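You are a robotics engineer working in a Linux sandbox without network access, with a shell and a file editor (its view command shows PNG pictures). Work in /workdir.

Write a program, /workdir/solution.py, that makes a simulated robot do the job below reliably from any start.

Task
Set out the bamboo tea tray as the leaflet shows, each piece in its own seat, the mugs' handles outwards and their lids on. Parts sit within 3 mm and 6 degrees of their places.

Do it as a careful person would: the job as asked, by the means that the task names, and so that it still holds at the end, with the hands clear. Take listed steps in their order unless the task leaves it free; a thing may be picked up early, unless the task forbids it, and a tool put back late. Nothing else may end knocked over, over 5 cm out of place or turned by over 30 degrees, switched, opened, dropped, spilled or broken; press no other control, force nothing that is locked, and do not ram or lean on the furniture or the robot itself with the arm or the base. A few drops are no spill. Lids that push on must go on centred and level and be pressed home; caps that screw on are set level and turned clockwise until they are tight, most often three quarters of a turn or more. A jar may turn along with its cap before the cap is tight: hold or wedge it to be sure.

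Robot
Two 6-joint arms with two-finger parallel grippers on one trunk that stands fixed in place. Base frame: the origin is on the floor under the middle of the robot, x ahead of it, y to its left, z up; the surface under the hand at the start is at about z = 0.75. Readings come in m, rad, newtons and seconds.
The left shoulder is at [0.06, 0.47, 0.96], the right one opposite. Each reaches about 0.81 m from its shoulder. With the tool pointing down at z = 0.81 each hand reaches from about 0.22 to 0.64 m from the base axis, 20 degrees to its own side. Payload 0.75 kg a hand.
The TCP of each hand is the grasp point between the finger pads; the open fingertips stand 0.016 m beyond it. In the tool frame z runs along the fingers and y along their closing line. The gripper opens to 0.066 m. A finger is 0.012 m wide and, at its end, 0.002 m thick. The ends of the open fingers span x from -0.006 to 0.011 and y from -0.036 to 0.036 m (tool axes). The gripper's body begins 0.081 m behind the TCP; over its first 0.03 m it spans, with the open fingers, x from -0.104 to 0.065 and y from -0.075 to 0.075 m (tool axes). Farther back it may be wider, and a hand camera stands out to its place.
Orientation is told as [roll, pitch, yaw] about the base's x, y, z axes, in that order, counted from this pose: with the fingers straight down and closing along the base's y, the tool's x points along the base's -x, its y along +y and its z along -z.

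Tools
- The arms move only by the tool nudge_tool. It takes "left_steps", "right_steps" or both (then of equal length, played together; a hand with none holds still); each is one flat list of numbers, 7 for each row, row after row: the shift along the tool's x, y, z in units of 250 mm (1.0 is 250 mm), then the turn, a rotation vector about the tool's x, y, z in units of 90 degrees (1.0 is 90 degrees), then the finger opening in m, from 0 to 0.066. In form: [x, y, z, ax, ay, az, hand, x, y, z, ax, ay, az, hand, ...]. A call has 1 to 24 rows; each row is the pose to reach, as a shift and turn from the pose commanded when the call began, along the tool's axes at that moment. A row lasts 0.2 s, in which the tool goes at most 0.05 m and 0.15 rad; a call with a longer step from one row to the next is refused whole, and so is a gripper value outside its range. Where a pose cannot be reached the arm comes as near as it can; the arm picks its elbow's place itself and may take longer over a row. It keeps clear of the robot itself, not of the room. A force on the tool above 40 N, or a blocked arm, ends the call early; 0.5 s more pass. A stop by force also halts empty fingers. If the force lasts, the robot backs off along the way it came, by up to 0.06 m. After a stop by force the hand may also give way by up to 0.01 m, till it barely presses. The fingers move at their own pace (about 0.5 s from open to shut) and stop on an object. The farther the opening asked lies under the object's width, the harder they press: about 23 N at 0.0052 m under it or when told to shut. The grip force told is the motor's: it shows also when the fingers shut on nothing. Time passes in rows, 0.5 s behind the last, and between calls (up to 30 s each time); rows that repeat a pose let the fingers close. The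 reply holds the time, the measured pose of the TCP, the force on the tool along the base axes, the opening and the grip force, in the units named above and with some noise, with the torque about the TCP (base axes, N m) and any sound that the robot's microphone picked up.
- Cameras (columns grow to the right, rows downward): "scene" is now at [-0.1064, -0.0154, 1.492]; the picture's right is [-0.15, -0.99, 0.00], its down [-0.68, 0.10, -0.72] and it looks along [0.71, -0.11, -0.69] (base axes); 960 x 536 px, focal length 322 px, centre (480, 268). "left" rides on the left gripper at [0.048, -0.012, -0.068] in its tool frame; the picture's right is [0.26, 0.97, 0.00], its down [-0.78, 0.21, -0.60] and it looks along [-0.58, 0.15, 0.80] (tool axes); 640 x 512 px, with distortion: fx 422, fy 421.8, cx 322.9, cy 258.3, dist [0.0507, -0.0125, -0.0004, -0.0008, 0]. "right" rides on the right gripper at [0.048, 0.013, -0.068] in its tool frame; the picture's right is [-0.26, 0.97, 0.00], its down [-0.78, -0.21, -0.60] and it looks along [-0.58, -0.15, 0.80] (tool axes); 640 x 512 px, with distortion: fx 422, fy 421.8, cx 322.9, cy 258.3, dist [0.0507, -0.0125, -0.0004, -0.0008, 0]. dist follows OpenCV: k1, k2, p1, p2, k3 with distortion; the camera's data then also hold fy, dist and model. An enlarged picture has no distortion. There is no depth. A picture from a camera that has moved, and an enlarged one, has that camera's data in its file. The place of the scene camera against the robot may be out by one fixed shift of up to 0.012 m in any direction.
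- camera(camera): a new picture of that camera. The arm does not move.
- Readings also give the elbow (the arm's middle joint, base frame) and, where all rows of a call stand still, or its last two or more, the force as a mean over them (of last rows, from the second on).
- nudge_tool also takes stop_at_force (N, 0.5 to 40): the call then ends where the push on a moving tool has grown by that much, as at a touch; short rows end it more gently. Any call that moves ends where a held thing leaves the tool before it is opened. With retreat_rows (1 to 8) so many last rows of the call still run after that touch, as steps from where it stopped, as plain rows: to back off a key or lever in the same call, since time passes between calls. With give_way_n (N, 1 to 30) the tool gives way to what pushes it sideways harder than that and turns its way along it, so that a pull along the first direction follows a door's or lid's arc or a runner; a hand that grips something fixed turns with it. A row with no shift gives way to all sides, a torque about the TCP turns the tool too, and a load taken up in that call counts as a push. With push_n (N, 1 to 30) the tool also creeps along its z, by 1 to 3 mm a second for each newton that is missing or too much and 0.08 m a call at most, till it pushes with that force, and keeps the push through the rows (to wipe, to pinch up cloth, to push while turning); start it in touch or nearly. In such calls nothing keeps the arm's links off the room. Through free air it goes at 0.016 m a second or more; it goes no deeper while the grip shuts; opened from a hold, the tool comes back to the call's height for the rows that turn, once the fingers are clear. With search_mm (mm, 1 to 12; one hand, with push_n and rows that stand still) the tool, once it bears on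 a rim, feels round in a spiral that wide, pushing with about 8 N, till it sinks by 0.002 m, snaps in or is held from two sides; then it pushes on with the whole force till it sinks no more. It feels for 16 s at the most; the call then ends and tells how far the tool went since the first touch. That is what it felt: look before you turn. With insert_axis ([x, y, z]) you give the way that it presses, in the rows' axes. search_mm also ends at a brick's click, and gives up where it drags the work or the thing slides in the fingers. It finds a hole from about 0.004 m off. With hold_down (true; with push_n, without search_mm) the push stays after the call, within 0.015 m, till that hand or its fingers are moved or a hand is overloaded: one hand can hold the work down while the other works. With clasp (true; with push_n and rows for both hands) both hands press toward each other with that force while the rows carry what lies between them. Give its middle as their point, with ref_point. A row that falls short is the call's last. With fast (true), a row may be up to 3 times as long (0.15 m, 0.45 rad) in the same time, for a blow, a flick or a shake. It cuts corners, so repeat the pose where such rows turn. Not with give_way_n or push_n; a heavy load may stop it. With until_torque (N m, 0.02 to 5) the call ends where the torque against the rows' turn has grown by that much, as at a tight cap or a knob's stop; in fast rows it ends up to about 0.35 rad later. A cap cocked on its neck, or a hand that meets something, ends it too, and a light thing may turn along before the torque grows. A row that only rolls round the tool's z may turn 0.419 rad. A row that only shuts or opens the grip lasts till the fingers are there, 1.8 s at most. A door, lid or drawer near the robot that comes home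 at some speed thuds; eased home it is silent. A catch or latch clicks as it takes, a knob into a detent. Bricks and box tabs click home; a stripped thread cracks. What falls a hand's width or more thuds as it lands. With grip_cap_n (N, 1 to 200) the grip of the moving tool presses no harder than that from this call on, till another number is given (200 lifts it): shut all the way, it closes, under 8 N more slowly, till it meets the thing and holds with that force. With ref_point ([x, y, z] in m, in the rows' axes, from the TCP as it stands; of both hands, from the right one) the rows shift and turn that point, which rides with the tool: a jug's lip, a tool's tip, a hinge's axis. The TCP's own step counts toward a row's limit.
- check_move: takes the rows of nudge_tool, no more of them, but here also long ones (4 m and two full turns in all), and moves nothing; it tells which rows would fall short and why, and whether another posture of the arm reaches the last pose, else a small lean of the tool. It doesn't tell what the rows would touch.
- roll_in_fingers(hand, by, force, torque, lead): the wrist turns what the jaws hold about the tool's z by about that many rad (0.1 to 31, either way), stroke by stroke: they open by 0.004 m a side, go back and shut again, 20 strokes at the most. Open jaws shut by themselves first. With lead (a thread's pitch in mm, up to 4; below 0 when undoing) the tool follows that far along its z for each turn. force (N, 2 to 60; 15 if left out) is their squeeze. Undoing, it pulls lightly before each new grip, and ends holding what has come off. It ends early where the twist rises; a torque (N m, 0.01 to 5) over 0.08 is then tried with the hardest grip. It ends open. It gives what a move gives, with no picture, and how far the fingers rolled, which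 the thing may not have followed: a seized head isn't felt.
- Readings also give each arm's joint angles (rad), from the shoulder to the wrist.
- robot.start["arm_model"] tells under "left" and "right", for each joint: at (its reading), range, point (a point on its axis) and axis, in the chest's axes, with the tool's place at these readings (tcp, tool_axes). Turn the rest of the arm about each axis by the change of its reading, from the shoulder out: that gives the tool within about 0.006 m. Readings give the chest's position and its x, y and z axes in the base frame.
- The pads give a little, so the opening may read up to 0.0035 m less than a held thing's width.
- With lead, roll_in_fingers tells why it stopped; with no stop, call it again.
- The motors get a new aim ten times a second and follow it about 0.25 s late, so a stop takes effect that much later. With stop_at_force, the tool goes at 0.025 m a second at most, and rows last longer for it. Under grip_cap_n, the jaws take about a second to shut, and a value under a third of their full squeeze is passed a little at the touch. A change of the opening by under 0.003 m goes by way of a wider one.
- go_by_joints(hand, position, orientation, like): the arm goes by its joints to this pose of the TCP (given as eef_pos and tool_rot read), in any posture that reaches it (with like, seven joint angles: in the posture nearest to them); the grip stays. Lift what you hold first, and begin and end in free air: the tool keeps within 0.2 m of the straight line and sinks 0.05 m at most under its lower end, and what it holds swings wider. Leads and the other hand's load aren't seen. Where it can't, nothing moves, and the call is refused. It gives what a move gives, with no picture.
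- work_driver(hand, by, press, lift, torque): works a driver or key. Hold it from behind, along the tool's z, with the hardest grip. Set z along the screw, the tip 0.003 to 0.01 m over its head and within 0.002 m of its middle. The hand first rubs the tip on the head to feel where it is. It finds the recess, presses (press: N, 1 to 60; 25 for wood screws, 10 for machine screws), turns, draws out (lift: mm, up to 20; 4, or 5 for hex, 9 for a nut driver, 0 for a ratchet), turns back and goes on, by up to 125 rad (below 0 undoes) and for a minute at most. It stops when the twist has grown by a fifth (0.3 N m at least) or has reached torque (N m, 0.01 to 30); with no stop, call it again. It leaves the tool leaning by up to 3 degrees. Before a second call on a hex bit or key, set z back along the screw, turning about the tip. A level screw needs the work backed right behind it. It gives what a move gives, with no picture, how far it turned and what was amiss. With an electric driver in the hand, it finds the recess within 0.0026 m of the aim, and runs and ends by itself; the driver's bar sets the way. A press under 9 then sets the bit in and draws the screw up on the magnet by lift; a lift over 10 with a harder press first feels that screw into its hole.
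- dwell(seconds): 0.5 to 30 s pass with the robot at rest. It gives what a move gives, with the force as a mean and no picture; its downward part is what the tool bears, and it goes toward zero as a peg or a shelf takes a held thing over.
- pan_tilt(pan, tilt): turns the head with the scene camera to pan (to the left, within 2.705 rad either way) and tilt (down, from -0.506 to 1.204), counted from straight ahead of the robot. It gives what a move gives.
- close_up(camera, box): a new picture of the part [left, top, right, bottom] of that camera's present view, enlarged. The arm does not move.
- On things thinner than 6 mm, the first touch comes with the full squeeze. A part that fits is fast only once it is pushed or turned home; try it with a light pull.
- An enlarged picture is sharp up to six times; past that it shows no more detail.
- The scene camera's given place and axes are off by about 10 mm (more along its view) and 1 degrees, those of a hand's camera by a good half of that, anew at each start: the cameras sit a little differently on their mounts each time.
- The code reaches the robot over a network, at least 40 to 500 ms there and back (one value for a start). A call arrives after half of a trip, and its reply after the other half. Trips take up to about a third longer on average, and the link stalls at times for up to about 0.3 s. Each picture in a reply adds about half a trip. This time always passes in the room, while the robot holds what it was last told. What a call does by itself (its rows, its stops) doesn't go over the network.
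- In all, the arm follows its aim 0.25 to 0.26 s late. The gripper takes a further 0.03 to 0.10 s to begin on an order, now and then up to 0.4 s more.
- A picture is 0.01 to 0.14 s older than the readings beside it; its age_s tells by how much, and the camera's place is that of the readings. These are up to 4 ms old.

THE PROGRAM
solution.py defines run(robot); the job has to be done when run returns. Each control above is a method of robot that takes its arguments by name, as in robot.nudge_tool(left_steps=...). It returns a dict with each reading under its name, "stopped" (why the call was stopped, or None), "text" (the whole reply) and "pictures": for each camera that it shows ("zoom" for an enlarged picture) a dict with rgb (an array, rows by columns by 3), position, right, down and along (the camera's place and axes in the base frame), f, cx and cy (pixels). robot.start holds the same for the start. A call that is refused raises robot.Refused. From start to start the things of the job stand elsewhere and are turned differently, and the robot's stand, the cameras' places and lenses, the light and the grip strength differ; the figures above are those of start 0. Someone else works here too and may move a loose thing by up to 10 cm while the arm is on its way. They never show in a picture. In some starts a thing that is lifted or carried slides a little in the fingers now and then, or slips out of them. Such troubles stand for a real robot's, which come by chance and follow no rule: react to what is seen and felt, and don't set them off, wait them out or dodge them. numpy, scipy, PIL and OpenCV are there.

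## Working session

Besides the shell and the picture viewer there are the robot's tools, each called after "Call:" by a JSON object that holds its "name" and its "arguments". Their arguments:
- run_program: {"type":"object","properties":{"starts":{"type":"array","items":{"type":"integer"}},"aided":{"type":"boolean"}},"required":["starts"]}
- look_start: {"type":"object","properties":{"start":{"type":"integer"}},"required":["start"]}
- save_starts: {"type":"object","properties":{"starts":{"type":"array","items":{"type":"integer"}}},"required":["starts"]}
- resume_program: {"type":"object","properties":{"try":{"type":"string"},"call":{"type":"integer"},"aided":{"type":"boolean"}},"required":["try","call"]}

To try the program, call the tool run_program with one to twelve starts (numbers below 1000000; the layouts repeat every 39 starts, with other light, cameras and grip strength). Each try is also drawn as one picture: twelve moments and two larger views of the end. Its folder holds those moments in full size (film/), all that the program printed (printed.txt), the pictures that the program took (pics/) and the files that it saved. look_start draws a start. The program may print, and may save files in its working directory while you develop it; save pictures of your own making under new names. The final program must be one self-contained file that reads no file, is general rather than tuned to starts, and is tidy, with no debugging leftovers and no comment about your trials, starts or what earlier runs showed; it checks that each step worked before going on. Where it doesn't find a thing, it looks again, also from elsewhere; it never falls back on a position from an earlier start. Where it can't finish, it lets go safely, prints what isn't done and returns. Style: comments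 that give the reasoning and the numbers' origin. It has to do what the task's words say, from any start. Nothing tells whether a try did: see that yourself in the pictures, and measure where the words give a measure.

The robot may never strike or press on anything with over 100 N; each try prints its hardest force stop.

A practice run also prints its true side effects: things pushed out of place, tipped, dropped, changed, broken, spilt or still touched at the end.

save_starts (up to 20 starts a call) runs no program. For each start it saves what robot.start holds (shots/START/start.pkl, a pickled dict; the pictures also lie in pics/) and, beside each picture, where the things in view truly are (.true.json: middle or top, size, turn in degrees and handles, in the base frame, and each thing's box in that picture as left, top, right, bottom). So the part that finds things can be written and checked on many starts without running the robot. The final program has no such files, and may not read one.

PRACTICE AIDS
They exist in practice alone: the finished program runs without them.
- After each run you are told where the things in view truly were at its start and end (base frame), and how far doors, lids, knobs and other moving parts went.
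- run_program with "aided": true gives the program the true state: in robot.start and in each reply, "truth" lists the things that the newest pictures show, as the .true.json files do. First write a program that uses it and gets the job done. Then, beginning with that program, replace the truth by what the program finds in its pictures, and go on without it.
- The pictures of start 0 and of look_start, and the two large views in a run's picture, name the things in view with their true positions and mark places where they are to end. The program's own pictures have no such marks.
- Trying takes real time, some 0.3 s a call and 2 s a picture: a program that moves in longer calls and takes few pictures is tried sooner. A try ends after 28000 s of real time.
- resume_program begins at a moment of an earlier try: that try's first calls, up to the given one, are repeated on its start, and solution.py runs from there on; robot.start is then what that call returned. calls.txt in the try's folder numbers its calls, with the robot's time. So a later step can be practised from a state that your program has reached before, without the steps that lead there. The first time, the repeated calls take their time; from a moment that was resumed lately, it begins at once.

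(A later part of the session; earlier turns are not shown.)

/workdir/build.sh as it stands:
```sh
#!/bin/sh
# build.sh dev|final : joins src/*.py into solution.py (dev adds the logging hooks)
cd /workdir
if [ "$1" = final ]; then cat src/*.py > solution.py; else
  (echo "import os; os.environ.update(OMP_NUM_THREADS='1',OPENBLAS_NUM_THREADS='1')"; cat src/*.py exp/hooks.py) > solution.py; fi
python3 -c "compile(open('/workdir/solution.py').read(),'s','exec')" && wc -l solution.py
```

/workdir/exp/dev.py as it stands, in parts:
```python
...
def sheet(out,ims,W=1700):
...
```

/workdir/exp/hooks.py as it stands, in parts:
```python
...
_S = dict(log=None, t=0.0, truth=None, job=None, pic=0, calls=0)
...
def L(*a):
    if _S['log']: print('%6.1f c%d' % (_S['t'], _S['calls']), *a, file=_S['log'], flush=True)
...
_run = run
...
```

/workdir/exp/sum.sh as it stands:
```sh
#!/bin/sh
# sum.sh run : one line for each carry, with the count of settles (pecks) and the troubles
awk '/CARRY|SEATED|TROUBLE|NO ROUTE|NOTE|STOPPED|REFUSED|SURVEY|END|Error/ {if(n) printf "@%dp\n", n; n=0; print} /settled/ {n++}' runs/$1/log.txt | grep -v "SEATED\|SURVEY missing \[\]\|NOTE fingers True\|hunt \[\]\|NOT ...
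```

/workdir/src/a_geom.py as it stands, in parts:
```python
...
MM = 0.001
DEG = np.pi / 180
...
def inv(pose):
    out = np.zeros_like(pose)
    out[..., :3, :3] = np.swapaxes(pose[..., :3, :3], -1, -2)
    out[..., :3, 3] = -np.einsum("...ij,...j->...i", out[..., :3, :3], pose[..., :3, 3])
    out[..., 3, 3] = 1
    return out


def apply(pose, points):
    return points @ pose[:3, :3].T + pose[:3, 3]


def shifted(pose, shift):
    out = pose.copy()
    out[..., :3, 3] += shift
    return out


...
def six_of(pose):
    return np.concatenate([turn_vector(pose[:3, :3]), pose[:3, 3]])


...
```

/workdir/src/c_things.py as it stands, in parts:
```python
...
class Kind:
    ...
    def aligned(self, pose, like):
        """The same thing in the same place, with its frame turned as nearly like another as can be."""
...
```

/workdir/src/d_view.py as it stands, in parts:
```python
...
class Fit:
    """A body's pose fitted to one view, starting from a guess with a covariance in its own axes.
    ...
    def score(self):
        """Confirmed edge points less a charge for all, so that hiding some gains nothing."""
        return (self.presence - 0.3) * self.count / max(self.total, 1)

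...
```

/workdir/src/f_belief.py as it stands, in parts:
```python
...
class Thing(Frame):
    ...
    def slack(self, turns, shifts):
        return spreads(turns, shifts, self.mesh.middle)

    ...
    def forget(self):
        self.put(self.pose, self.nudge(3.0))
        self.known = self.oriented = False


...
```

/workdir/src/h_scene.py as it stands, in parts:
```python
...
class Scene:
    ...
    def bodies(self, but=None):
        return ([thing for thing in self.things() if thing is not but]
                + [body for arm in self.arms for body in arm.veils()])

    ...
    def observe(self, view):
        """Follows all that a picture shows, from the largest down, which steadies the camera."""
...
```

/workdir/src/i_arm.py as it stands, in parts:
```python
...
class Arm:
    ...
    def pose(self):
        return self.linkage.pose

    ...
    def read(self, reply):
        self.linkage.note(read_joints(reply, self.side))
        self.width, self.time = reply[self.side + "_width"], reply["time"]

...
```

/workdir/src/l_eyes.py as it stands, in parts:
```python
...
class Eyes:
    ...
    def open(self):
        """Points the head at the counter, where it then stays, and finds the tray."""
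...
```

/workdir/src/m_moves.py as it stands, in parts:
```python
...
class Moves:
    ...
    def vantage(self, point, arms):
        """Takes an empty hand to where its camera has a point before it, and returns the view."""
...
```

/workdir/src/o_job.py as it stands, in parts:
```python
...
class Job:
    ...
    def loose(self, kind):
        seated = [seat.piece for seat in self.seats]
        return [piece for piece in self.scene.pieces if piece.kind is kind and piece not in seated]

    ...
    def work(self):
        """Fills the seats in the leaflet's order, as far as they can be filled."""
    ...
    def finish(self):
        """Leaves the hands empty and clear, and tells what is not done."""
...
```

View /workdir/runs/021_start38/pics/000_scene.png

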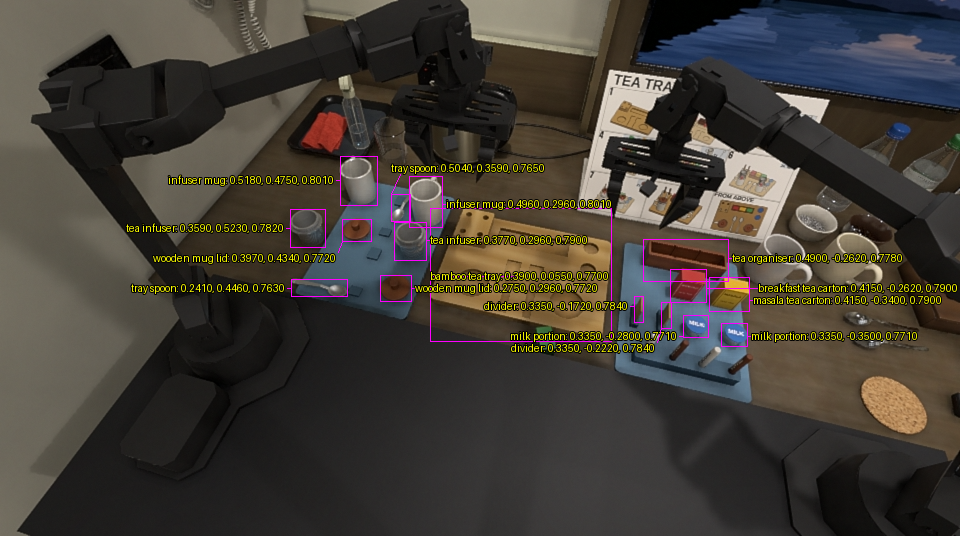

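Call:
{"name": "save_starts", "arguments": {"starts": [38,77]}}

```text
shots/38: start.pkl, pics/000_scene.true.json, pics/000_right.true.json, pics/000_left.true.json
shots/77: start.pkl, pics/000_scene.true.json, pics/000_right.true.json, pics/000_left.true.json
```

```bash
cd /workdir && grep "found spoon" runs/020_start38/log.txt | cut -c1-100; cat > exp/mode.py <<'E'
def _probe(job, seat, tag):
    view = job.moves.vantage(apply(seat.pose(), seat.kind.mesh.middle), job.arms)
    if not view: return
    job.scene.observe(view)
    piece = seat.piece or job.loose(seat.kind)[0]
    others = job.scene.bodies(but=seat.piece)
    best = max((Fit(view, piece.mesh, shifted(seat.pose(), h * Z), piece.slack(4 * DEG, 3 * MM), others) for h in np.arange(0, seat.depth + MM, 5 * MM)),
               key=lambda fit: fit.score() - (np.linalg.norm(fit.offset[:3]) > 25 * DEG))
    L('PROBE', tag, seat.kind.name, '%.2f %.2f %d/%d' % (best.support, best.presence, best.count, best.total), six_of(inv(seat.pose()) @ seat.kind.aligned(best.pose, seat.pose())) * [57.3, 57.3, 57.3, 1e3, 1e3, 1e3])
def mode(robot):
    _S['limit'] = 3700
    done = set(); adv = Job.advance
    def advance(job, seats):
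        if job.scene.home[0] < 0.47 and seats[0].kind not in done and not any(a.held for a in job.arms):
            done.add(seats[0].kind); _probe(job, seats[0], 'empty')
        return adv(job, seats)
    Job.advance = advance
    _run(robot)
    job = _S['job']
    if job.scene.home[0] < 0.47:
        for k in (1, 3, 5, 7, 9, 12, 18, 19):
            if job.seats[k].piece: _probe(job, job.seats[k], 'full')
        seat = job.seats[19]
        if seat.piece:
            seat.piece.forget(); seat.piece = None; _S['limit'] = _S['t'] + 150; job.tries.clear(); job.work()
        job.finish()
E
./build.sh dev; rm -f STOP; cp -r src tmp/src_021
```

```text
   5.5 c8   found spoon 0.90 [523.  353.1 763.1] tilt 1 
   5.5 c8   found spoon 0.56 [ 615.  -292.   764.2] tilt 165 
 890.1 c445   found spoon 0.57 [ 594.6 -289.6  764.3] tilt 165 
3608 solution.py
```

Call:
{"name": "run_program", "arguments": {"starts": [72,74,75,76,77,122,71,53,46,55,61,42]}}

```text
start 72: the program ran to its end; ended at 2202 s after 1268 calls; force stops 0; side effects: none; picture: runs/023_start72/film.png
truly, at the start (base frame, m): bamboo tea tray middle [0.54, -0.095, 0.77], turned -90.0 degrees; infuser mug middle [0.717, 0.315, 0.799], turned 94.0 degrees; tea infuser middle [0.525, 0.41, 0.782], turned 117.0 degrees; wooden mug lid middle [0.7, 0.149, 0.772], turned -175.0 degrees; tray spoon middle [0.399, 0.376, 0.756], turned 88.0 degrees; infuser mug middle [0.53, 0.269, 0.801], turned -131.0 degrees; tea infuser middle [0.527, 0.146, 0.79], turned -90.0 degrees; wooden mug lid middle [0.404, 0.14, 0.772], turned -79.0 degrees; tray spoon middle [0.353, 0.022, 0.756], turned -1.0 degrees; tea organiser middle [0.64, -0.412, 0.778], turned -90.0 degrees; divider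 middle [0.485, -0.322, 0.784], turned -90.0 degrees; milk portion middle [0.365, -0.201, 0.763], turned -60.0 degrees; divider middle [0.485, -0.372, 0.784], turned -90.0 degrees; milk portion middle [0.485, -0.5, 0.771], turned -90.0 degrees; breakfast tea carton middle [0.565, -0.412, 0.79], turned -90.0 degrees; masala tea carton middle [0.565, -0.49, 0.79], turned -90.0 degrees
truly, at the end (base frame, m): bamboo tea tray middle [0.502, -0.103, 0.77], turned -90.0 degrees; infuser mug middle [0.44, 0.008, 0.801], turned 89.0 degrees; tea infuser middle [0.441, -0.006, 0.823], turned -142.0 degrees; wooden mug lid middle [0.442, -0.007, 0.863], turned -134.0 degrees; tray spoon middle [0.453, -0.125, 0.767], turned -90.0 degrees; infuser mug middle [0.439, -0.217, 0.801], turned -90.0 degrees; tea infuser middle [0.439, -0.201, 0.823], turned 140.0 degrees; wooden mug lid middle [0.44, -0.2, 0.863], turned 24.0 degrees; tray spoon middle [0.453, -0.079, 0.767], turned -90.0 degrees; tea organiser middle [0.578, -0.107, 0.776], turned -90.0 degrees; divider middle [0.578, -0.081, 0.786], turned 90.0 degrees; milk portion middle [0.534, -0.232, 0.769], turned -105.0 degrees; divider middle [0.578, -0.131, 0.786], turned 90.0 degrees; milk portion middle [0.592, -0.232, 0.769], turned 161.0 degrees; breakfast tea carton middle [0.579, -0.057, 0.792], turned 89.0 degrees; masala tea carton middle [0.577, -0.106, 0.792], turned 90.0 degrees

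start 74: the program ran to its end; ended at 1867 s after 1090 calls; force stops 0; side effects: none; picture: runs/023_start74/film.png
truly, at the start (base frame, m): bamboo tea tray middle [0.49, -0.095, 0.77], turned -90.0 degrees; infuser mug middle [0.616, 0.361, 0.793], turned -139.0 degrees; tea infuser middle [0.488, 0.382, 0.782], turned 169.0 degrees; wooden mug lid middle [0.375, 0.298, 0.772], turned -90.0 degrees; tray spoon middle [0.405, 0.222, 0.771], turned -90.0 degrees; infuser mug middle [0.578, 0.126, 0.801], turned -177.0 degrees; tea infuser middle [0.477, 0.146, 0.79], turned -90.0 degrees; wooden mug lid middle [0.366, 0.406, 0.764], turned 134.0 degrees; tray spoon middle [0.353, 0.133, 0.764], turned 80.0 degrees; tea organiser middle [0.59, -0.412, 0.778], turned -90.0 degrees; divider middle [0.435, -0.322, 0.784], turned -90.0 degrees; milk portion middle [0.435, -0.43, 0.771], turned -90.0 degrees; divider middle [0.435, -0.372, 0.784], turned -90.0 degrees; milk portion middle [0.339, -0.572, 0.763], turned -79.0 degrees; breakfast tea carton middle [0.515, -0.412, 0.79], turned -90.0 degrees; masala tea carton middle [0.515, -0.49, 0.79], turned -90.0 degrees
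truly, at the end (base frame, m): bamboo tea tray middle [0.45, -0.099, 0.77], turned -91.0 degrees; infuser mug middle [0.387, -0.21, 0.801], turned -90.0 degrees; tea infuser middle [0.388, -0.196, 0.823], turned -116.0 degrees; wooden mug lid middle [0.389, -0.197, 0.863], turned -13.0 degrees; tray spoon middle [0.399, -0.075, 0.767], turned -91.0 degrees; infuser mug middle [0.388, 0.012, 0.801], turned 90.0 degrees; tea infuser middle [0.39, -0.006, 0.823], turned -4.0 degrees; wooden mug lid middle [0.39, -0.008, 0.863], turned -122.0 degrees; tray spoon middle [0.4, -0.123, 0.767], turned -91.0 degrees; tea organiser middle [0.524, -0.105, 0.776], turned 89.0 degrees; divider middle [0.523, -0.13, 0.786], turned 89.0 degrees; milk portion middle [0.539, -0.228, 0.769], turned -62.0 degrees; milk portion middle [0.48, -0.228, 0.769], turned -33.0 degrees; breakfast tea carton middle [0.524, -0.057, 0.792], turned 89.0 degrees; masala tea carton middle [0.525, -0.107, 0.792], turned 89.0 degrees; mint tea carton middle [0.524, -0.156, 0.792], turned 89.0 degrees

start 75: the program ran to its end; ended at 2157 s after 1325 calls; force stops 0; side effects: none; picture: runs/023_start75/film.png
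truly, at the start (base frame, m): bamboo tea tray middle [0.49, 0.055, 0.77], turned -90.0 degrees; infuser mug middle [0.591, 0.464, 0.801], turned 1.0 degrees; tea infuser middle [0.46, 0.474, 0.79], turned 18.0 degrees; wooden mug lid middle [0.348, 0.479, 0.772], turned 74.0 degrees; tray spoon middle [0.332, 0.366, 0.76], turned 64.0 degrees; infuser mug middle [0.562, 0.325, 0.801], turned -125.0 degrees; tea infuser middle [0.456, 0.336, 0.79], turned 1.0 degrees; wooden mug lid middle [0.307, 0.268, 0.77], turned 165.0 degrees; tray spoon middle [0.68, 0.311, 0.756], turned -175.0 degrees; tea organiser middle [0.701, -0.09, 0.77], turned 63.0 degrees; divider middle [0.435, -0.172, 0.784], turned -90.0 degrees; milk portion middle [0.32, 0.108, 0.763], turned -27.0 degrees; divider middle [0.435, -0.222, 0.784], turned -90.0 degrees; milk portion middle [0.435, -0.35, 0.771], turned -90.0 degrees; breakfast tea carton middle [0.327, -0.442, 0.782], turned -34.0 degrees; masala tea carton middle [0.515, -0.34, 0.79], turned -90.0 degrees
truly, at the end (base frame, m): bamboo tea tray middle [0.453, 0.06, 0.77], turned -91.0 degrees; infuser mug middle [0.39, -0.052, 0.801], turned -91.0 degrees; tea infuser middle [0.393, 0.158, 0.823], turned -29.0 degrees; wooden mug lid middle [0.392, -0.039, 0.863], turned -138.0 degrees; tray spoon middle [0.404, 0.085, 0.767], turned -91.0 degrees; infuser mug middle [0.394, 0.173, 0.801], turned 89.0 degrees; tea infuser middle [0.392, -0.037, 0.823], turned 117.0 degrees; wooden mug lid middle [0.393, 0.158, 0.863], turned 119.0 degrees; tray spoon middle [0.403, 0.038, 0.767], turned -91.0 degrees; tea organiser middle [0.527, 0.054, 0.776], turned 89.0 degrees; divider middle [0.527, 0.078, 0.786], turned -91.0 degrees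; milk portion middle [0.482, -0.068, 0.769], turned -91.0 degrees; divider middle [0.526, 0.029, 0.786], turned -91.0 degrees; milk portion middle [0.54, -0.07, 0.769], turned 86.0 degrees; breakfast tea carton middle [0.528, 0.103, 0.792], turned 90.0 degrees; masala tea carton middle [0.526, 0.052, 0.792], turned 90.0 degrees

start 76: the program ran to its end; ended at 2562 s after 1291 calls; force stops 0; side effects: none; picture: runs/023_start76/film.png
truly, at the start (base frame, m): bamboo tea tray middle [0.49, 0.055, 0.77], turned -90.0 degrees; infuser mug middle [0.639, 0.474, 0.801], turned 68.0 degrees; tea infuser middle [0.477, 0.448, 0.79], turned -90.0 degrees; wooden mug lid middle [0.39, 0.498, 0.77], turned 152.0 degrees; tray spoon middle [0.562, 0.469, 0.76], turned -3.0 degrees; infuser mug middle [0.596, 0.296, 0.801], turned 0.0 degrees; tea infuser middle [0.477, 0.296, 0.79], turned -90.0 degrees; wooden mug lid middle [0.313, 0.037, 0.764], turned 132.0 degrees; tray spoon middle [0.354, 0.32, 0.763], turned -99.0 degrees; tea organiser middle [0.59, -0.262, 0.778], turned -90.0 degrees; divider middle [0.435, -0.172, 0.784], turned -90.0 degrees; milk portion middle [0.282, -0.373, 0.766], turned -90.0 degrees; divider middle [0.435, -0.222, 0.784], turned -90.0 degrees; milk portion middle [0.435, -0.35, 0.771], turned -90.0 degrees; breakfast tea carton middle [0.7, -0.062, 0.782], turned -39.0 degrees; masala tea carton middle [0.515, -0.34, 0.79], turned -90.0 degrees
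truly, at the end (base frame, m): bamboo tea tray middle [0.453, 0.061, 0.77], turned -90.0 degrees; infuser mug middle [0.391, 0.174, 0.801], turned 89.0 degrees; tea infuser middle [0.392, -0.032, 0.823], turned 1.0 degrees; wooden mug lid middle [0.392, -0.032, 0.863], turned 30.0 degrees; tray spoon middle [0.403, 0.036, 0.767], turned -91.0 degrees; infuser mug middle [0.39, -0.05, 0.801], turned -90.0 degrees; tea infuser middle [0.391, 0.157, 0.823], turned -119.0 degrees; wooden mug lid middle [0.39, 0.157, 0.863], turned -93.0 degrees; tray spoon middle [0.404, 0.084, 0.767], turned -91.0 degrees; tea organiser middle [0.528, 0.055, 0.776], turned -91.0 degrees; divider middle [0.528, 0.03, 0.786], turned -91.0 degrees; milk portion middle [0.484, -0.068, 0.769], turned 35.0 degrees; divider middle [0.528, 0.08, 0.786], turned -91.0 degrees; milk portion middle [0.542, -0.068, 0.769], turned 71.0 degrees; breakfast tea carton middle [0.53, 0.106, 0.792], turned 89.0 degrees; masala tea carton middle [0.528, 0.054, 0.792], turned 89.0 degrees

start 77: the program ran to its end; ended at 2891 s after 1782 calls; force stops 4, the hardest at 66 N; side effects: none; picture: runs/023_start77/film.png
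truly, at the start (base frame, m): bamboo tea tray middle [0.39, 0.055, 0.77], turned -90.0 degrees; infuser mug middle [0.518, 0.475, 0.801], turned 34.0 degrees; tea infuser middle [0.359, 0.523, 0.782], turned -90.0 degrees; wooden mug lid middle [0.397, 0.434, 0.772], turned 6.0 degrees; tray spoon middle [0.241, 0.446, 0.763], turned 178.0 degrees; infuser mug middle [0.496, 0.296, 0.801], turned 0.0 degrees; tea infuser middle [0.377, 0.296, 0.79], turned -90.0 degrees; wooden mug lid middle [0.275, 0.296, 0.772], turned -90.0 degrees; tray spoon middle [0.504, 0.359, 0.765], turned 85.0 degrees; tea organiser middle [0.49, -0.262, 0.778], turned -90.0 degrees; divider middle [0.335, -0.172, 0.784], turned -90.0 degrees; milk portion middle [0.335, -0.28, 0.771], turned -90.0 degrees; divider middle [0.335, -0.222, 0.784], turned -90.0 degrees; milk portion middle [0.335, -0.35, 0.771], turned -90.0 degrees; breakfast tea carton middle [0.415, -0.262, 0.79], turned -90.0 degrees; masala tea carton middle [0.415, -0.34, 0.79], turned -90.0 degrees
truly, at the end (base frame, m): bamboo tea tray middle [0.39, 0.055, 0.77], turned -90.0 degrees; infuser mug middle [0.328, 0.166, 0.801], turned 91.0 degrees; tea infuser middle [0.33, 0.149, 0.823], turned -150.0 degrees; wooden mug lid middle [0.33, 0.149, 0.863], turned -36.0 degrees; tray spoon middle [0.34, 0.031, 0.767], turned -90.0 degrees; infuser mug middle [0.33, -0.059, 0.801], turned -88.0 degrees; tea infuser middle [0.329, -0.042, 0.823], turned 75.0 degrees; wooden mug lid middle [0.328, -0.041, 0.863], turned 31.0 degrees; tray spoon middle [0.34, 0.079, 0.767], turned -90.0 degrees; tea organiser middle [0.465, 0.051, 0.776], turned 90.0 degrees; divider middle [0.466, 0.076, 0.786], turned 90.0 degrees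; milk portion middle [0.422, -0.073, 0.769], turned -74.0 degrees; divider middle [0.464, 0.026, 0.786], turned 90.0 degrees; milk portion middle [0.48, -0.072, 0.769], turned 46.0 degrees; breakfast tea carton middle [0.464, 0.101, 0.792], turned 90.0 degrees; masala tea carton middle [0.465, 0.049, 0.792], turned 90.0 degrees

start 122: the program ran to its end; ended at 2745 s after 1626 calls; force stops 0; side effects: none; picture: runs/023_start122/film.png
truly, at the start (base frame, m): bamboo tea tray middle [0.59, 0.105, 0.77], turned -90.0 degrees; infuser mug middle [0.708, 0.521, 0.801], turned 110.0 degrees; tea infuser middle [0.598, 0.567, 0.782], turned 170.0 degrees; wooden mug lid middle [0.449, 0.549, 0.77], turned -64.0 degrees; tray spoon middle [0.463, 0.391, 0.766], turned 61.0 degrees; infuser mug middle [0.696, 0.346, 0.801], turned 0.0 degrees; tea infuser middle [0.399, 0.223, 0.782], turned 47.0 degrees; wooden mug lid middle [0.411, 0.119, 0.764], turned -42.0 degrees; tray spoon middle [0.665, 0.422, 0.771], turned -90.0 degrees; tea organiser middle [0.69, -0.212, 0.778], turned -90.0 degrees; divider middle [0.535, -0.122, 0.784], turned -90.0 degrees; milk portion middle [0.535, -0.23, 0.771], turned -90.0 degrees; divider middle [0.535, -0.172, 0.784], turned -90.0 degrees; milk portion middle [0.45, -0.341, 0.768], turned 11.0 degrees; breakfast tea carton middle [0.615, -0.212, 0.79], turned -90.0 degrees; masala tea carton middle [0.615, -0.29, 0.79], turned -90.0 degrees
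truly, at the end (base frame, m): bamboo tea tray middle [0.545, 0.102, 0.77], turned -89.0 degrees; infuser mug middle [0.481, 0.213, 0.801], turned 91.0 degrees; tea infuser middle [0.481, 0.196, 0.823], turned 131.0 degrees; wooden mug lid middle [0.485, 0.007, 0.863], turned 104.0 degrees; tray spoon middle [0.494, 0.126, 0.767], turned -90.0 degrees; infuser mug middle [0.485, -0.01, 0.801], turned -89.0 degrees; tea infuser middle [0.484, 0.006, 0.823], turned -26.0 degrees; wooden mug lid middle [0.455, -0.444, 0.764], turned 102.0 degrees; tray spoon middle [0.495, 0.078, 0.767], turned -91.0 degrees; tea organiser middle [0.62, 0.1, 0.776], turned -89.0 degrees; divider middle [0.619, 0.125, 0.786], turned 91.0 degrees; milk portion middle [0.578, -0.025, 0.769], turned -16.0 degrees; divider middle [0.619, 0.075, 0.786], turned 91.0 degrees; milk portion middle [0.636, -0.025, 0.769], turned 115.0 degrees; breakfast tea carton middle [0.618, 0.151, 0.792], turned -89.0 degrees; masala tea carton middle [0.619, 0.102, 0.792], turned 91.0 degrees
Not done: a lid is not in its seat.

start 71: the program ran to its end; ended at 2952 s after 1321 calls; force stops 0; side effects: none; picture: runs/023_start71/film.png
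truly, at the start (base frame, m): bamboo tea tray middle [0.59, 0.005, 0.77], turned -90.0 degrees; infuser mug middle [0.696, 0.398, 0.801], turned 0.0 degrees; tea infuser middle [0.402, 0.411, 0.787], turned -152.0 degrees; wooden mug lid middle [0.636, 0.535, 0.764], turned -146.0 degrees; tray spoon middle [0.496, 0.289, 0.764], turned 162.0 degrees; infuser mug middle [0.725, 0.227, 0.801], turned 177.0 degrees; tea infuser middle [0.577, 0.246, 0.79], turned -90.0 degrees; wooden mug lid middle [0.399, 0.22, 0.769], turned -71.0 degrees; tray spoon middle [0.638, 0.322, 0.771], turned 93.0 degrees; tea organiser middle [0.69, -0.312, 0.778], turned -90.0 degrees; divider middle [0.535, -0.222, 0.784], turned -90.0 degrees; milk portion middle [0.535, -0.33, 0.771], turned -90.0 degrees; divider middle [0.535, -0.272, 0.784], turned -90.0 degrees; milk portion middle [0.535, -0.4, 0.771], turned -90.0 degrees; breakfast tea carton middle [0.615, -0.312, 0.79], turned -90.0 degrees; masala tea carton middle [0.615, -0.39, 0.79], turned -90.0 degrees
truly, at the end (base frame, m): bamboo tea tray middle [0.544, 0.004, 0.77], turned -89.0 degrees; infuser mug middle [0.484, -0.109, 0.801], turned -89.0 degrees; tea infuser middle [0.484, -0.092, 0.823], turned -10.0 degrees; wooden mug lid middle [0.483, 0.101, 0.863], turned 167.0 degrees; tray spoon middle [0.494, 0.028, 0.767], turned -89.0 degrees; infuser mug middle [0.481, 0.117, 0.801], turned 90.0 degrees; tea infuser middle [0.482, 0.101, 0.823], turned -84.0 degrees; wooden mug lid middle [0.485, -0.091, 0.863], turned 34.0 degrees; tray spoon middle [0.496, -0.02, 0.767], turned -89.0 degrees; tea organiser middle [0.619, 0.002, 0.776], turned -89.0 degrees; divider middle [0.618, 0.027, 0.786], turned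 91.0 degrees; milk portion middle [0.578, -0.123, 0.769], turned 135.0 degrees; divider middle [0.619, -0.023, 0.786], turned -89.0 degrees; milk portion middle [0.636, -0.123, 0.769], turned 96.0 degrees; breakfast tea carton middle [0.618, 0.053, 0.792], turned -89.0 degrees; masala tea carton middle [0.618, 0.004, 0.792], turned -89.0 degrees

start 53: the program ran to its end; ended at 3702 s after 1830 calls; force stops 3, the hardest at 40 N; side effects: mug tipped; mug was pushed out of place; mug was dropped, not set down; picture: runs/023_start53/film.png
truly, at the start (base frame, m): bamboo tea tray middle [0.49, -0.095, 0.77], turned -90.0 degrees; infuser mug middle [0.613, 0.273, 0.801], turned 25.0 degrees; tea infuser middle [0.548, 0.147, 0.79], turned 65.0 degrees; wooden mug lid middle [0.375, 0.298, 0.772], turned -90.0 degrees; tray spoon middle [0.333, 0.199, 0.763], turned 122.0 degrees; infuser mug middle [0.705, 0.122, 0.788], turned 33.0 degrees; tea infuser middle [0.313, -0.127, 0.782], turned -115.0 degrees; wooden mug lid middle [0.502, 0.427, 0.764], turned -131.0 degrees; tray spoon middle [0.375, 0.387, 0.756], turned -76.0 degrees; tea organiser middle [0.59, -0.412, 0.778], turned -90.0 degrees; divider middle [0.435, -0.322, 0.784], turned -90.0 degrees; milk portion middle [0.435, -0.43, 0.771], turned -90.0 degrees; divider middle [0.435, -0.372, 0.784], turned -90.0 degrees; milk portion middle [0.326, -0.584, 0.763], turned -109.0 degrees; breakfast tea carton middle [0.515, -0.412, 0.79], turned -90.0 degrees; masala tea carton middle [0.515, -0.49, 0.79], turned -90.0 degrees
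truly, at the end (base frame, m): bamboo tea tray middle [0.456, -0.1, 0.77], turned -91.0 degrees; infuser mug middle [0.393, -0.211, 0.801], turned -91.0 degrees; tea infuser middle [0.395, 0.174, 0.79], turned -79.0 degrees; wooden mug lid middle [0.472, 0.149, 0.772], turned -99.0 degrees; tray spoon middle [0.407, -0.123, 0.767], turned -91.0 degrees; infuser mug middle [0.356, -0.564, 0.026], turned -104.0 degrees; tea infuser middle [0.394, -0.195, 0.823], turned -122.0 degrees; wooden mug lid middle [0.394, -0.196, 0.863], turned -86.0 degrees; tray spoon middle [0.406, -0.075, 0.767], turned -91.0 degrees; tea organiser middle [0.531, -0.106, 0.776], turned 89.0 degrees; divider middle [0.53, -0.131, 0.786], turned 88.0 degrees; milk portion middle [0.544, -0.23, 0.769], turned -50.0 degrees; divider middle [0.531, -0.081, 0.786], turned 89.0 degrees; milk portion middle [0.486, -0.229, 0.769], turned -49.0 degrees; breakfast tea carton middle [0.532, -0.056, 0.792], turned 88.0 degrees; masala tea carton middle [0.532, -0.105, 0.792], turned 88.0 degrees
SystemExit: time limit

start 46: the program ran to its end; ended at 23 s after 14 calls; force stops 0; side effects: none; picture: runs/023_start46/film.png
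truly, at the start (base frame, m): bamboo tea tray middle [0.54, 0.005, 0.77], turned -90.0 degrees; infuser mug middle [0.651, 0.457, 0.795], turned -111.0 degrees; tea infuser middle [0.534, 0.521, 0.782], turned 76.0 degrees; wooden mug lid middle [0.373, 0.413, 0.772], turned -69.0 degrees; tray spoon middle [0.455, 0.322, 0.771], turned -90.0 degrees; infuser mug middle [0.646, 0.246, 0.801], turned 0.0 degrees; tea infuser middle [0.527, 0.246, 0.79], turned -90.0 degrees; wooden mug lid middle [0.374, 0.254, 0.772], turned -52.0 degrees; tray spoon middle [0.685, 0.333, 0.76], turned -110.0 degrees; tea organiser middle [0.64, -0.312, 0.778], turned -90.0 degrees; divider middle [0.485, -0.222, 0.784], turned -90.0 degrees; milk portion middle [0.485, -0.33, 0.771], turned -90.0 degrees; divider middle [0.485, -0.272, 0.784], turned -90.0 degrees; milk portion middle [0.373, -0.469, 0.763], turned -48.0 degrees; breakfast tea carton middle [0.371, -0.061, 0.782], turned 163.0 degrees; masala tea carton middle [0.565, -0.39, 0.79], turned -90.0 degrees
truly, at the end (base frame, m): bamboo tea tray middle [0.54, 0.005, 0.77], turned -90.0 degrees; infuser mug middle [0.651, 0.457, 0.795], turned -111.0 degrees; tea infuser middle [0.534, 0.521, 0.782], turned 76.0 degrees; wooden mug lid middle [0.373, 0.413, 0.772], turned -69.0 degrees; tray spoon middle [0.455, 0.322, 0.771], turned -90.0 degrees; infuser mug middle [0.646, 0.246, 0.801], turned 0.0 degrees; tea infuser middle [0.527, 0.246, 0.79], turned -90.0 degrees; wooden mug lid middle [0.374, 0.254, 0.772], turned -52.0 degrees; tray spoon middle [0.685, 0.333, 0.76], turned -110.0 degrees; tea organiser middle [0.64, -0.312, 0.778], turned -90.0 degrees; divider middle [0.485, -0.222, 0.784], turned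 -90.0 degrees; milk portion middle [0.485, -0.33, 0.771], turned -90.0 degrees; divider middle [0.485, -0.272, 0.784], turned -90.0 degrees; milk portion middle [0.373, -0.469, 0.763], turned -48.0 degrees; breakfast tea carton middle [0.371, -0.061, 0.782], turned 163.0 degrees; masala tea carton middle [0.565, -0.39, 0.79], turned -90.0 degrees
Stopped: the tray was not found.
Not done: a organiser is not in its seat.
Not done: a coffee stick is not in its seat.
Not done: a coffee stick is not in its seat.
Not done: a sugar stick is not in its seat.
Not done: a sugar stick is not in its seat.
Not done: a divider is not in its seat.
Not done: a divider is not in its seat.
Not done: a milk is not in its seat.
Not done: a milk is not in its seat.
Not done: a red carton is not in its seat.
Not done: a yellow carton is not in its seat.
Not done: a green carton is not in its seat.
Not done: a spoon is not in its seat.
Not done: a spoon is not in its seat.
Not done: a mug is not in its seat.
Not done: a mug is not in its seat.
Not done: a infuser is not in its seat.
Not done: a infuser is not in its seat.
Not done: a lid is not in its seat.
Not done: a lid is not in its seat.

start 55: the program ran to its end; ended at 2502 s after 1545 calls; force stops 0; side effects: none; picture: runs/023_start55/film.png
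truly, at the start (base frame, m): bamboo tea tray middle [0.44, 0.055, 0.77], turned -90.0 degrees; infuser mug middle [0.537, 0.476, 0.801], turned -24.0 degrees; tea infuser middle [0.42, 0.53, 0.782], turned 164.0 degrees; wooden mug lid middle [0.29, 0.48, 0.772], turned -7.0 degrees; tray spoon middle [0.359, 0.365, 0.771], turned -89.0 degrees; infuser mug middle [0.638, 0.249, 0.796], turned -86.0 degrees; tea infuser middle [0.432, 0.29, 0.79], turned -89.0 degrees; wooden mug lid middle [0.264, 0.07, 0.764], turned 25.0 degrees; tray spoon middle [0.519, 0.367, 0.771], turned -89.0 degrees; tea organiser middle [0.54, -0.262, 0.778], turned -90.0 degrees; divider middle [0.385, -0.172, 0.784], turned -90.0 degrees; milk portion middle [0.385, -0.28, 0.771], turned -90.0 degrees; divider middle [0.385, -0.222, 0.784], turned -90.0 degrees; milk portion middle [0.298, -0.391, 0.767], turned 77.0 degrees; breakfast tea carton middle [0.465, -0.262, 0.79], turned -90.0 degrees; masala tea carton middle [0.465, -0.34, 0.79], turned -90.0 degrees
truly, at the end (base frame, m): bamboo tea tray middle [0.44, 0.055, 0.77], turned -90.0 degrees; infuser mug middle [0.379, -0.056, 0.801], turned -90.0 degrees; tea infuser middle [0.379, 0.151, 0.823], turned 104.0 degrees; wooden mug lid middle [0.379, -0.043, 0.863], turned 70.0 degrees; tray spoon middle [0.39, 0.078, 0.767], turned -90.0 degrees; infuser mug middle [0.38, 0.166, 0.801], turned 90.0 degrees; tea infuser middle [0.379, -0.042, 0.823], turned 108.0 degrees; wooden mug lid middle [0.381, 0.151, 0.863], turned -5.0 degrees; tray spoon middle [0.39, 0.031, 0.767], turned -90.0 degrees; tea organiser middle [0.514, 0.05, 0.776], turned 90.0 degrees; divider middle [0.515, 0.076, 0.786], turned -90.0 degrees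; milk portion middle [0.472, -0.074, 0.769], turned 178.0 degrees; divider middle [0.514, 0.025, 0.786], turned 90.0 degrees; milk portion middle [0.529, -0.074, 0.769], turned -162.0 degrees; breakfast tea carton middle [0.515, 0.099, 0.792], turned -90.0 degrees; masala tea carton middle [0.515, 0.052, 0.792], turned 89.0 degrees

start 61: the program ran to its end; ended at 2415 s after 1196 calls; force stops 0; side effects: none; picture: runs/023_start61/film.png
truly, at the start (base frame, m): bamboo tea tray middle [0.44, 0.005, 0.77], turned -90.0 degrees; infuser mug middle [0.571, 0.516, 0.793], turned -60.0 degrees; tea infuser middle [0.43, 0.5, 0.782], turned -127.0 degrees; wooden mug lid middle [0.312, 0.452, 0.769], turned 104.0 degrees; tray spoon middle [0.355, 0.322, 0.771], turned -90.0 degrees; infuser mug middle [0.621, 0.248, 0.799], turned 162.0 degrees; tea infuser middle [0.427, 0.246, 0.79], turned -90.0 degrees; wooden mug lid middle [0.255, 0.253, 0.77], turned 90.0 degrees; tray spoon middle [0.515, 0.322, 0.771], turned -90.0 degrees; tea organiser middle [0.54, -0.312, 0.778], turned -90.0 degrees; divider middle [0.385, -0.222, 0.784], turned -90.0 degrees; milk portion middle [0.276, -0.011, 0.763], turned -178.0 degrees; divider middle [0.385, -0.272, 0.784], turned -90.0 degrees; milk portion middle [0.385, -0.4, 0.771], turned -90.0 degrees; breakfast tea carton middle [0.261, -0.499, 0.782], turned -147.0 degrees; masala tea carton middle [0.465, -0.39, 0.79], turned -90.0 degrees
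truly, at the end (base frame, m): bamboo tea tray middle [0.44, 0.005, 0.77], turned -90.0 degrees; infuser mug middle [0.378, -0.107, 0.801], turned -90.0 degrees; tea infuser middle [0.375, -0.091, 0.823], turned -9.0 degrees; wooden mug lid middle [0.38, 0.102, 0.863], turned 30.0 degrees; tray spoon middle [0.388, -0.021, 0.767], turned -90.0 degrees; infuser mug middle [0.378, 0.116, 0.801], turned 90.0 degrees; tea infuser middle [0.38, 0.101, 0.823], turned -113.0 degrees; wooden mug lid middle [0.374, -0.091, 0.863], turned -174.0 degrees; tray spoon middle [0.39, 0.03, 0.767], turned -90.0 degrees; tea organiser middle [0.514, 0.0, 0.776], turned 90.0 degrees; divider middle [0.514, 0.025, 0.786], turned -90.0 degrees; milk portion middle [0.472, -0.123, 0.769], turned -178.0 degrees; divider middle [0.514, -0.025, 0.786], turned 90.0 degrees; milk portion middle [0.53, -0.122, 0.769], turned 77.0 degrees; breakfast tea carton middle [0.514, 0.049, 0.792], turned 90.0 degrees; masala tea carton middle [0.514, -0.001, 0.792], turned 90.0 degrees

start 42: the program ran to its end; ended at 2120 s after 1012 calls; force stops 0; side effects: none; picture: runs/023_start42/film.png
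truly, at the start (base frame, m): bamboo tea tray middle [0.49, -0.095, 0.77], turned -90.0 degrees; infuser mug middle [0.621, 0.321, 0.801], turned 75.0 degrees; tea infuser middle [0.484, 0.404, 0.782], turned 86.0 degrees; wooden mug lid middle [0.3, 0.329, 0.769], turned 13.0 degrees; tray spoon middle [0.305, 0.065, 0.756], turned -159.0 degrees; infuser mug middle [0.596, 0.146, 0.801], turned 0.0 degrees; tea infuser middle [0.358, 0.184, 0.79], turned 79.0 degrees; wooden mug lid middle [0.405, 0.286, 0.772], turned -68.0 degrees; tray spoon middle [0.5, 0.26, 0.768], turned -176.0 degrees; tea organiser middle [0.59, -0.412, 0.778], turned -90.0 degrees; divider middle [0.435, -0.322, 0.784], turned -90.0 degrees; milk portion middle [0.341, -0.592, 0.763], turned -120.0 degrees; divider middle [0.435, -0.372, 0.784], turned -90.0 degrees; milk portion middle [0.435, -0.5, 0.771], turned -90.0 degrees; breakfast tea carton middle [0.666, -0.185, 0.782], turned 56.0 degrees; masala tea carton middle [0.515, -0.49, 0.79], turned -90.0 degrees
truly, at the end (base frame, m): bamboo tea tray middle [0.459, -0.099, 0.77], turned -90.0 degrees; infuser mug middle [0.396, -0.21, 0.801], turned -90.0 degrees; tea infuser middle [0.396, -0.002, 0.823], turned -167.0 degrees; wooden mug lid middle [0.393, -0.195, 0.863], turned 137.0 degrees; tray spoon middle [0.411, -0.076, 0.767], turned -91.0 degrees; infuser mug middle [0.397, 0.014, 0.801], turned 90.0 degrees; tea infuser middle [0.394, -0.195, 0.823], turned -175.0 degrees; wooden mug lid middle [0.394, -0.002, 0.863], turned 53.0 degrees; tray spoon middle [0.41, -0.121, 0.767], turned -90.0 degrees; tea organiser middle [0.533, -0.103, 0.776], turned 89.0 degrees; divider middle [0.534, -0.077, 0.786], turned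 89.0 degrees; milk portion middle [0.49, -0.227, 0.769], turned -72.0 degrees; divider middle [0.533, -0.127, 0.786], turned 89.0 degrees; milk portion middle [0.547, -0.227, 0.769], turned -62.0 degrees; breakfast tea carton middle [0.533, -0.053, 0.792], turned 89.0 degrees; masala tea carton middle [0.534, -0.102, 0.792], turned 89.0 degrees
```

```bash
cd /workdir; cat runs/023_start46/log.txt | cut -c1-200; ls runs/023_start46/pics; W=170 sh exp/sum.sh 023_start122 | grep -v "@[1-4]p$" | tail -32
```

```text
  19.4 c14 TROUBLE in begin the tray was not found
  19.4 c14 SEATED ....................
  19.4 c14 END cpu 15
000_left.json
000_left.png
000_right.json
000_right.png
000_scene.json
000_scene.png
005_scene.json
005_scene.png
006_zoom.json
006_zoom.png
007_zoom.json
007_zoom.png
010_scene.json
010_scene.png
011_zoom.json
011_zoom.png
012_zoom.json
012_zoom.png
015_scene.json
015_scene.png
016_zoom.json
016_zoom.png
017_zoom.json
017_zoom.png
c1413 clearing None.0
c1413 uncovering None (..1)
c1422 clearing None.0
c1422 uncovering None (..1)
c1431 clearing None.0
c1431 uncovering None (..1)
c1440 clearing None.0
c1440 uncovering None
c1473 votes org+7 cof+2 cof+2 sug+4 sug+3 div+2 div+4 mil+6 mil+5 red+5 yel+7 gre+6 spo+6 spo+6 mug+5 mug+3 inf+0 inf+3 lid+4 lid+0 (..2)
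c1479 clearing None.0
c1479 uncovering None (..1)
c1488 clearing None.0
c1488 uncovering None (..1)
c1497 clearing None.0
c1497 uncovering None (..1)
c1506 clearing None.0
c1506 uncovering None (..1)
c1515 clearing None.0
c1515 uncovering None
c1549 votes org+7 cof+3 cof+2 sug+3 sug+2 div+2 div+4 mil+6 mil+6 red+3 yel+7 gre+6 spo+5 spo+7 mug+4 mug+4 inf+0 inf+4 lid+4 lid+0 (..2)
c1555 clearing None.0
c1555 uncovering None (..1)
c1564 clearing None.0
c1564 uncovering None (..1)
c1573 clearing None.0
c1573 uncovering None (..1)
c1582 clearing None.0
c1582 uncovering None (..1)
c1591 clearing None.0
c1591 uncovering None
c1626 votes org+7 cof+3 cof+2 sug+4 sug+2 div+2 div+3 mil+5 mil+4 red+5 yel+5 gre+7 spo+5 spo+6 mug+4 mug+3 inf+0 inf+4 lid+4 lid+0
c1626 END
```

```bash
cd /workdir && W=170 sh exp/sum.sh 023_start53 | grep -v "@[1-4]p$" | head -60; W=170 sh exp/sum.sh 023_start77 | grep -v "@[1-4]p$" | head -70
```

```text
c67 tray asked -40 slid -38 [-38 -4 0]
c351 milk [439 -426 771] tilt 1 R0 w39 1>0
c356 TROUBLE in pick the milk is not where it was
c566 spoon [372 390 756] tilt 3 L3 w6 3>0 relay [361 -1 765]
c625 spoon [331 201 763] tilt 7 L3 w6 13>20 relay [402 -33 765]
c685 mug [612 278 800] tilt 1 L4 w5 1>0 relay [428 34 765]
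c760 plan NO ROUTE ['mug']
c767 ends mug 0.10 
c769 ends mug 0.03 
c771 handle turned 38 True
c771 ends mug 0.15 
c771 mug [707 127 789] tilt 47 L12 w63 56>40 HAND R0 w5 41>10
c782 TROUBLE in pick the Lhand missed the mug
c792 plan NO ROUTE ['mug']
c792 clearing None.4
c792 uncovering None
c800 mug [713 115 774] tilt 89 L19 w63 48>60 HAND R0 w5 50>20
c816 STOPPED stopped in row 7 (Lhand): the force on the tool passed its limit at 40 N (the readings are from after the stop); the commanded pose is now the measured one
c816 TROUBLE in move stopped in row 7 (Lhand): the force on the tool passed its limit at 40 N (the readings are from after the stop); the commanded pose is now the measur
c817 STOPPED stopped in row 8 (Lhand): the arm was blocked; the commanded pose is now the measured one
c817 TROUBLE in move stopped in row 8 (Lhand): the arm was blocked; the commanded pose is now the measured one
c818 STOPPED stopped in row 8 (Lhand): the arm was blocked; the commanded pose is now the measured one
c818 TROUBLE in move stopped in row 8 (Lhand): the arm was blocked; the commanded pose is now the measured one
c819 STOPPED stopped in row 7 (Lhand): the force on the tool passed its limit at 40 N (the readings are from after the stop); the commanded pose is now the measured one
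c819 TROUBLE in move stopped in row 7 (Lhand): the force on the tool passed its limit at 40 N (the readings are from after the stop); the commanded pose is now the measur
c822 mug [685 132 811] tilt 92 L5 w60 39>60 HAND R0 w5 55>20
c823 STOPPED stopped in row 5 (Lhand): the force on the tool passed its limit at 40 N (the readings are from after the stop); the commanded pose is now the measured one (..1)
c824 hop L[652 122 920]
c827 refind_held mug True
c830 set_down mug (..1)
c845 clearing infuser.7
c845 infuser [548 151 790] L0 w56 10>10 relay [403 138 758] (..1)
c871 clearing infuser.3
c871 infuser [403 140 790] L0 w56 0>0 relay [395 177 758] (..1)
c897 clearing infuser.1
c897 infuser [300 -123 782] R0 w56 0>0 relay [514 -382 758] (..1)
c922 clearing None.0
c922 uncovering None
c928 ends mug 0.27 
c930 ends mug 0.25 
c932 ends mug 0.30 
c932 mug [652 248 783] tilt 99 L12 w63 25>60 HAND R0 w5 47>20
c954 refind_held mug False
c954 refind_held mug True
c954 rethink in pass_over 
c954 new leg L6 w60 60>60 HAND R0 w5 79>20
c971 STOPPED stopped in row 2 (Lhand): the held thing Lthe tool; the commanded pose is now the measured one
c971 TROUBLE in set_fingers stopped in row 2 (Lhand): the held thing Lthe tool; the commanded pose is now the measured one
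c976 rethink in pass_over 
c976 new leg L6 w60 61>60 HAND R0 w5 75>30
c977 TROUBLE in move the mug Lthe Lhand
c989 SURVEY missing ['mug'] (..1)
c989 clearing None.0
c989 uncovering lid
c989 lid [374 301 772] L0 w16 0>0 relay [472 153 758]
c1015 SURVEY missing ['mug'] (..1)
c1015 clearing None.0
c1015 uncovering lid
c1015 lid [500 432 764] L0 w16 0>0 relay [354 298 758] (..1)

c12 SURVEY missing ['spoon']
c45 SURVEY missing ['spoon']
c370 plan NO ROUTE ['divider'] (..1)
c719 spoon [507 356 764] tilt 2 L8 w8 10>10 relay [334 42 766]
c775 plan NO ROUTE ['spoon']
c792 spoon [244 445 763] tilt 2 L1 w5 2>0
c802 TROUBLE in pick the Lhand was held up
c805 hop L[241 493 1149]
c811 spoon [244 445 763] tilt 1 L2 w5 9>10
c820 TROUBLE in pick the Lhand was held up
c823 hop L[245 480 1161]
c829 spoon [244 445 763] tilt 1 L3 w6 1>0 (..2)
c847 spoon [244 445 763] tilt 1 L4 w6 9>10 (..2)
c865 spoon [244 445 763] tilt 1 L5 w7 11>10
c867 hop L[239 458 795]
c875 STOPPED stopped in row 6 (Lhand): the force on the tool passed its limit at 43 N (the readings are from after the stop); the commanded pose is now the measured one
c875 TROUBLE in move stopped in row 6 (Lhand): the force on the tool passed its limit at 43 N (the readings are from after the stop); the commanded pose is now the measur
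c883 spoon [244 445 763] tilt 1 L5 w5 1>0
c885 hop L[235 429 812] (..2)
c902 spoon [244 445 763] tilt 1 L6 w5 9>10
c904 hop L[233 441 816]
c910 TROUBLE in move the Larm did not follow
c918 spoon [244 445 763] tilt 1 L7 w7 7>0
c920 hop L[234 460 794] (..2)
c945 TROUBLE in move the Larm did not follow (..1)
c955 hop L[227 451 822] (..2)
c973 hop L[226 457 817] (..2)
c990 spoon [244 445 763] tilt 1 L11 w5 9>10
c992 hop L[223 446 821] (..2)
c1008 hop L[227 451 788] (..1)
c1024 spoon [244 445 763] tilt 1 L11 w7 20>20 relay [347 -3 766]
c1026 hop L[232 470 792]
c1034 STOPPED stopped in row 3 (Lhand): the force on the tool passed its limit at 52 N (the readings are from after the stop); the commanded pose is now the measured one
c1034 TROUBLE in move stopped in row 3 (Lhand): the force on the tool passed its limit at 52 N (the readings are from after the stop); the commanded pose is now the measu (..1)
c1044 hop L[226 468 802]
c1052 STOPPED stopped in row 3 (Lhand): the force on the tool passed its limit at 66 N (the readings are from after the stop); the commanded pose is now the measured one
c1052 TROUBLE in move stopped in row 3 (Lhand): the force on the tool passed its limit at 66 N (the readings are from after the stop); the commanded pose is now the measu
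c1062 mug [499 292 800] L0 w5 0>0
c1066 hop L[451 295 866]
c1072 rethink in pick 
c1080 mug [489 298 800] L0 w5 0>0
c1084 STOPPED stopped in row 7 (Lhand): the force on the tool passed its limit at 60 N (the readings are from after the stop); the commanded pose is now the measured one (..1)
c1091 mug [489 298 800] L0 w5 10>10
c1093 hop L[467 269 864] (..10) @6p
c1310 mug [523 473 799] L0 w5 0>0
c1543 votes org+7 cof+3 cof+3 sug+4 sug+3 div+2 div+2 mil+6 mil+5 red+4 yel+6 gre+7 spo+6 spo+0 mug+3 mug+3 inf+0 inf+0 lid+4 lid+3
c1543 plan NO ROUTE ['spoon'] (..1)
c1549 clearing lid.3
c1549 lid [327 -47 864] tilt 1 R0 w16 1>0 relay [375 -327 758] (..1)
c1575 clearing infuser.1
c1575 infuser [327 -46 823] R0 w56 0>0 relay [413 -214 758]
c1600 spoon [245 447 763] tilt 2 L14 w6 12>10
c1749 votes org+7 cof+4 cof+2 sug+5 sug+1 div+4 div+2 mil+4 mil+6 red+5 yel+6 gre+5 spo+5 spo+5 mug+2 mug+4 inf+0 inf+0 lid+2 lid+4
c1766 plan NO ROUTE ['lid']
c1776 SURVEY missing ['lid']
c1779 seek_in lid True
c1782 END
```

```bash
cd /workdir; cat > tmp/t23.py <<'E'
exec(open('/workdir/exp/state.py').read())
ims=[cv2.imread('/workdir/runs/023_start46/pics/%s.png'%n) for n in ('005_scene','006_zoom','007_zoom','011_zoom')]
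sheet('/workdir/tmp/a.png',ims,1920)
E
python3 tmp/t23.py; cat exp/dev.py | head -50
```

```text
import json,pickle,glob,os,sys,time
def src(*names):
    for n in names: exec(compile(open('/workdir/src/'+n+'.py').read(),n,'exec'),globals())
def load(f):
    import cv2,numpy as np
    f=f[:-4] if f.endswith('.png') else f
    d=json.load(open(f+'.json')); d={k:np.array(v) if isinstance(v,list) else v for k,v in d.items()}; d['rgb']=cv2.imread(f+'.png')[...,::-1].copy(); return d
def draw(view,targets,bodies,k=1,gain=1.6,crop=None,spacing=3):
    im=(255*np.clip(view.rgb/255*gain,0,1)**0.8).astype(np.uint8)[...,::-1].copy()
    im=cv2.resize(im,None,fx=k,fy=k,interpolation=cv2.INTER_CUBIC if k>1 else cv2.INTER_AREA); P=[]
    for t in targets:
        e=Edges(view,t,[b for b in bodies if b is not t],spacing,1500)
        if len(e):
            e.search(np.zeros((len(e),2)),3); off,w=e.matches(np.zeros(len(e)),1.0); P.append(e.pixels)
            for p,ww in zip((e.pixels+0.5)*k-0.5,w): cv2.circle(im,(int(round(p[0])),int(round(p[1]))),0 if k<2 else 1,(0,255,0) if ww>0.35 else (255,0,255),-1)
    if crop and P:
        P=np.vstack(P); a=np.maximum((P.min(0)-crop)*k,0).astype(int); b=((P.max(0)+crop)*k).astype(int); im=im[a[1]:b[1],a[0]:b[0]]
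    return im
TRUE_NAME={'bamboo':'tray','infuser mug':'mug','tea infuser':'infuser','lid':'lid','spoon':'spoon','organiser':'organiser','divider':'divider','milk':'milk','breakfast':'red carton','masala':'yellow carton','mint':'green carton','sugar':'sugar stick','coffee':'coffee stick'}
def true_name(n):
    for k,v in TRUE_NAME.items():
        if k in n: return v
def compare(thing,truth):
    c=[t for t in truth if true_name(t['name'])==thing.name]
    if not c: return None
    t=min(c,key=lambda t:np.linalg.norm(np.array(t['centre'])-thing.middle)); return (thing.middle-t['centre'])*1e3,t
def sheet(out,ims,W=1700):
    rows=[[]]
    for i in ims:
        if sum(j.shape[1] for j in rows[-1])+i.shape[1]>W and rows[-1]: rows.append([])
        rows[-1].append(i)
    R=[]
    for r in rows:
        h=max(i.shape[0] for i in r); R.append(np.hstack([np.pad(i,((0,h-i.shape[0]),(0,2),(0,0))) for i in r]))
    w=max(r.shape[1] for r in R)
    cv2.imwrite(out,np.vstack([np.pad(r,((0,2),(0,w-r.shape[1]),(0,0))) for r in R]))
```

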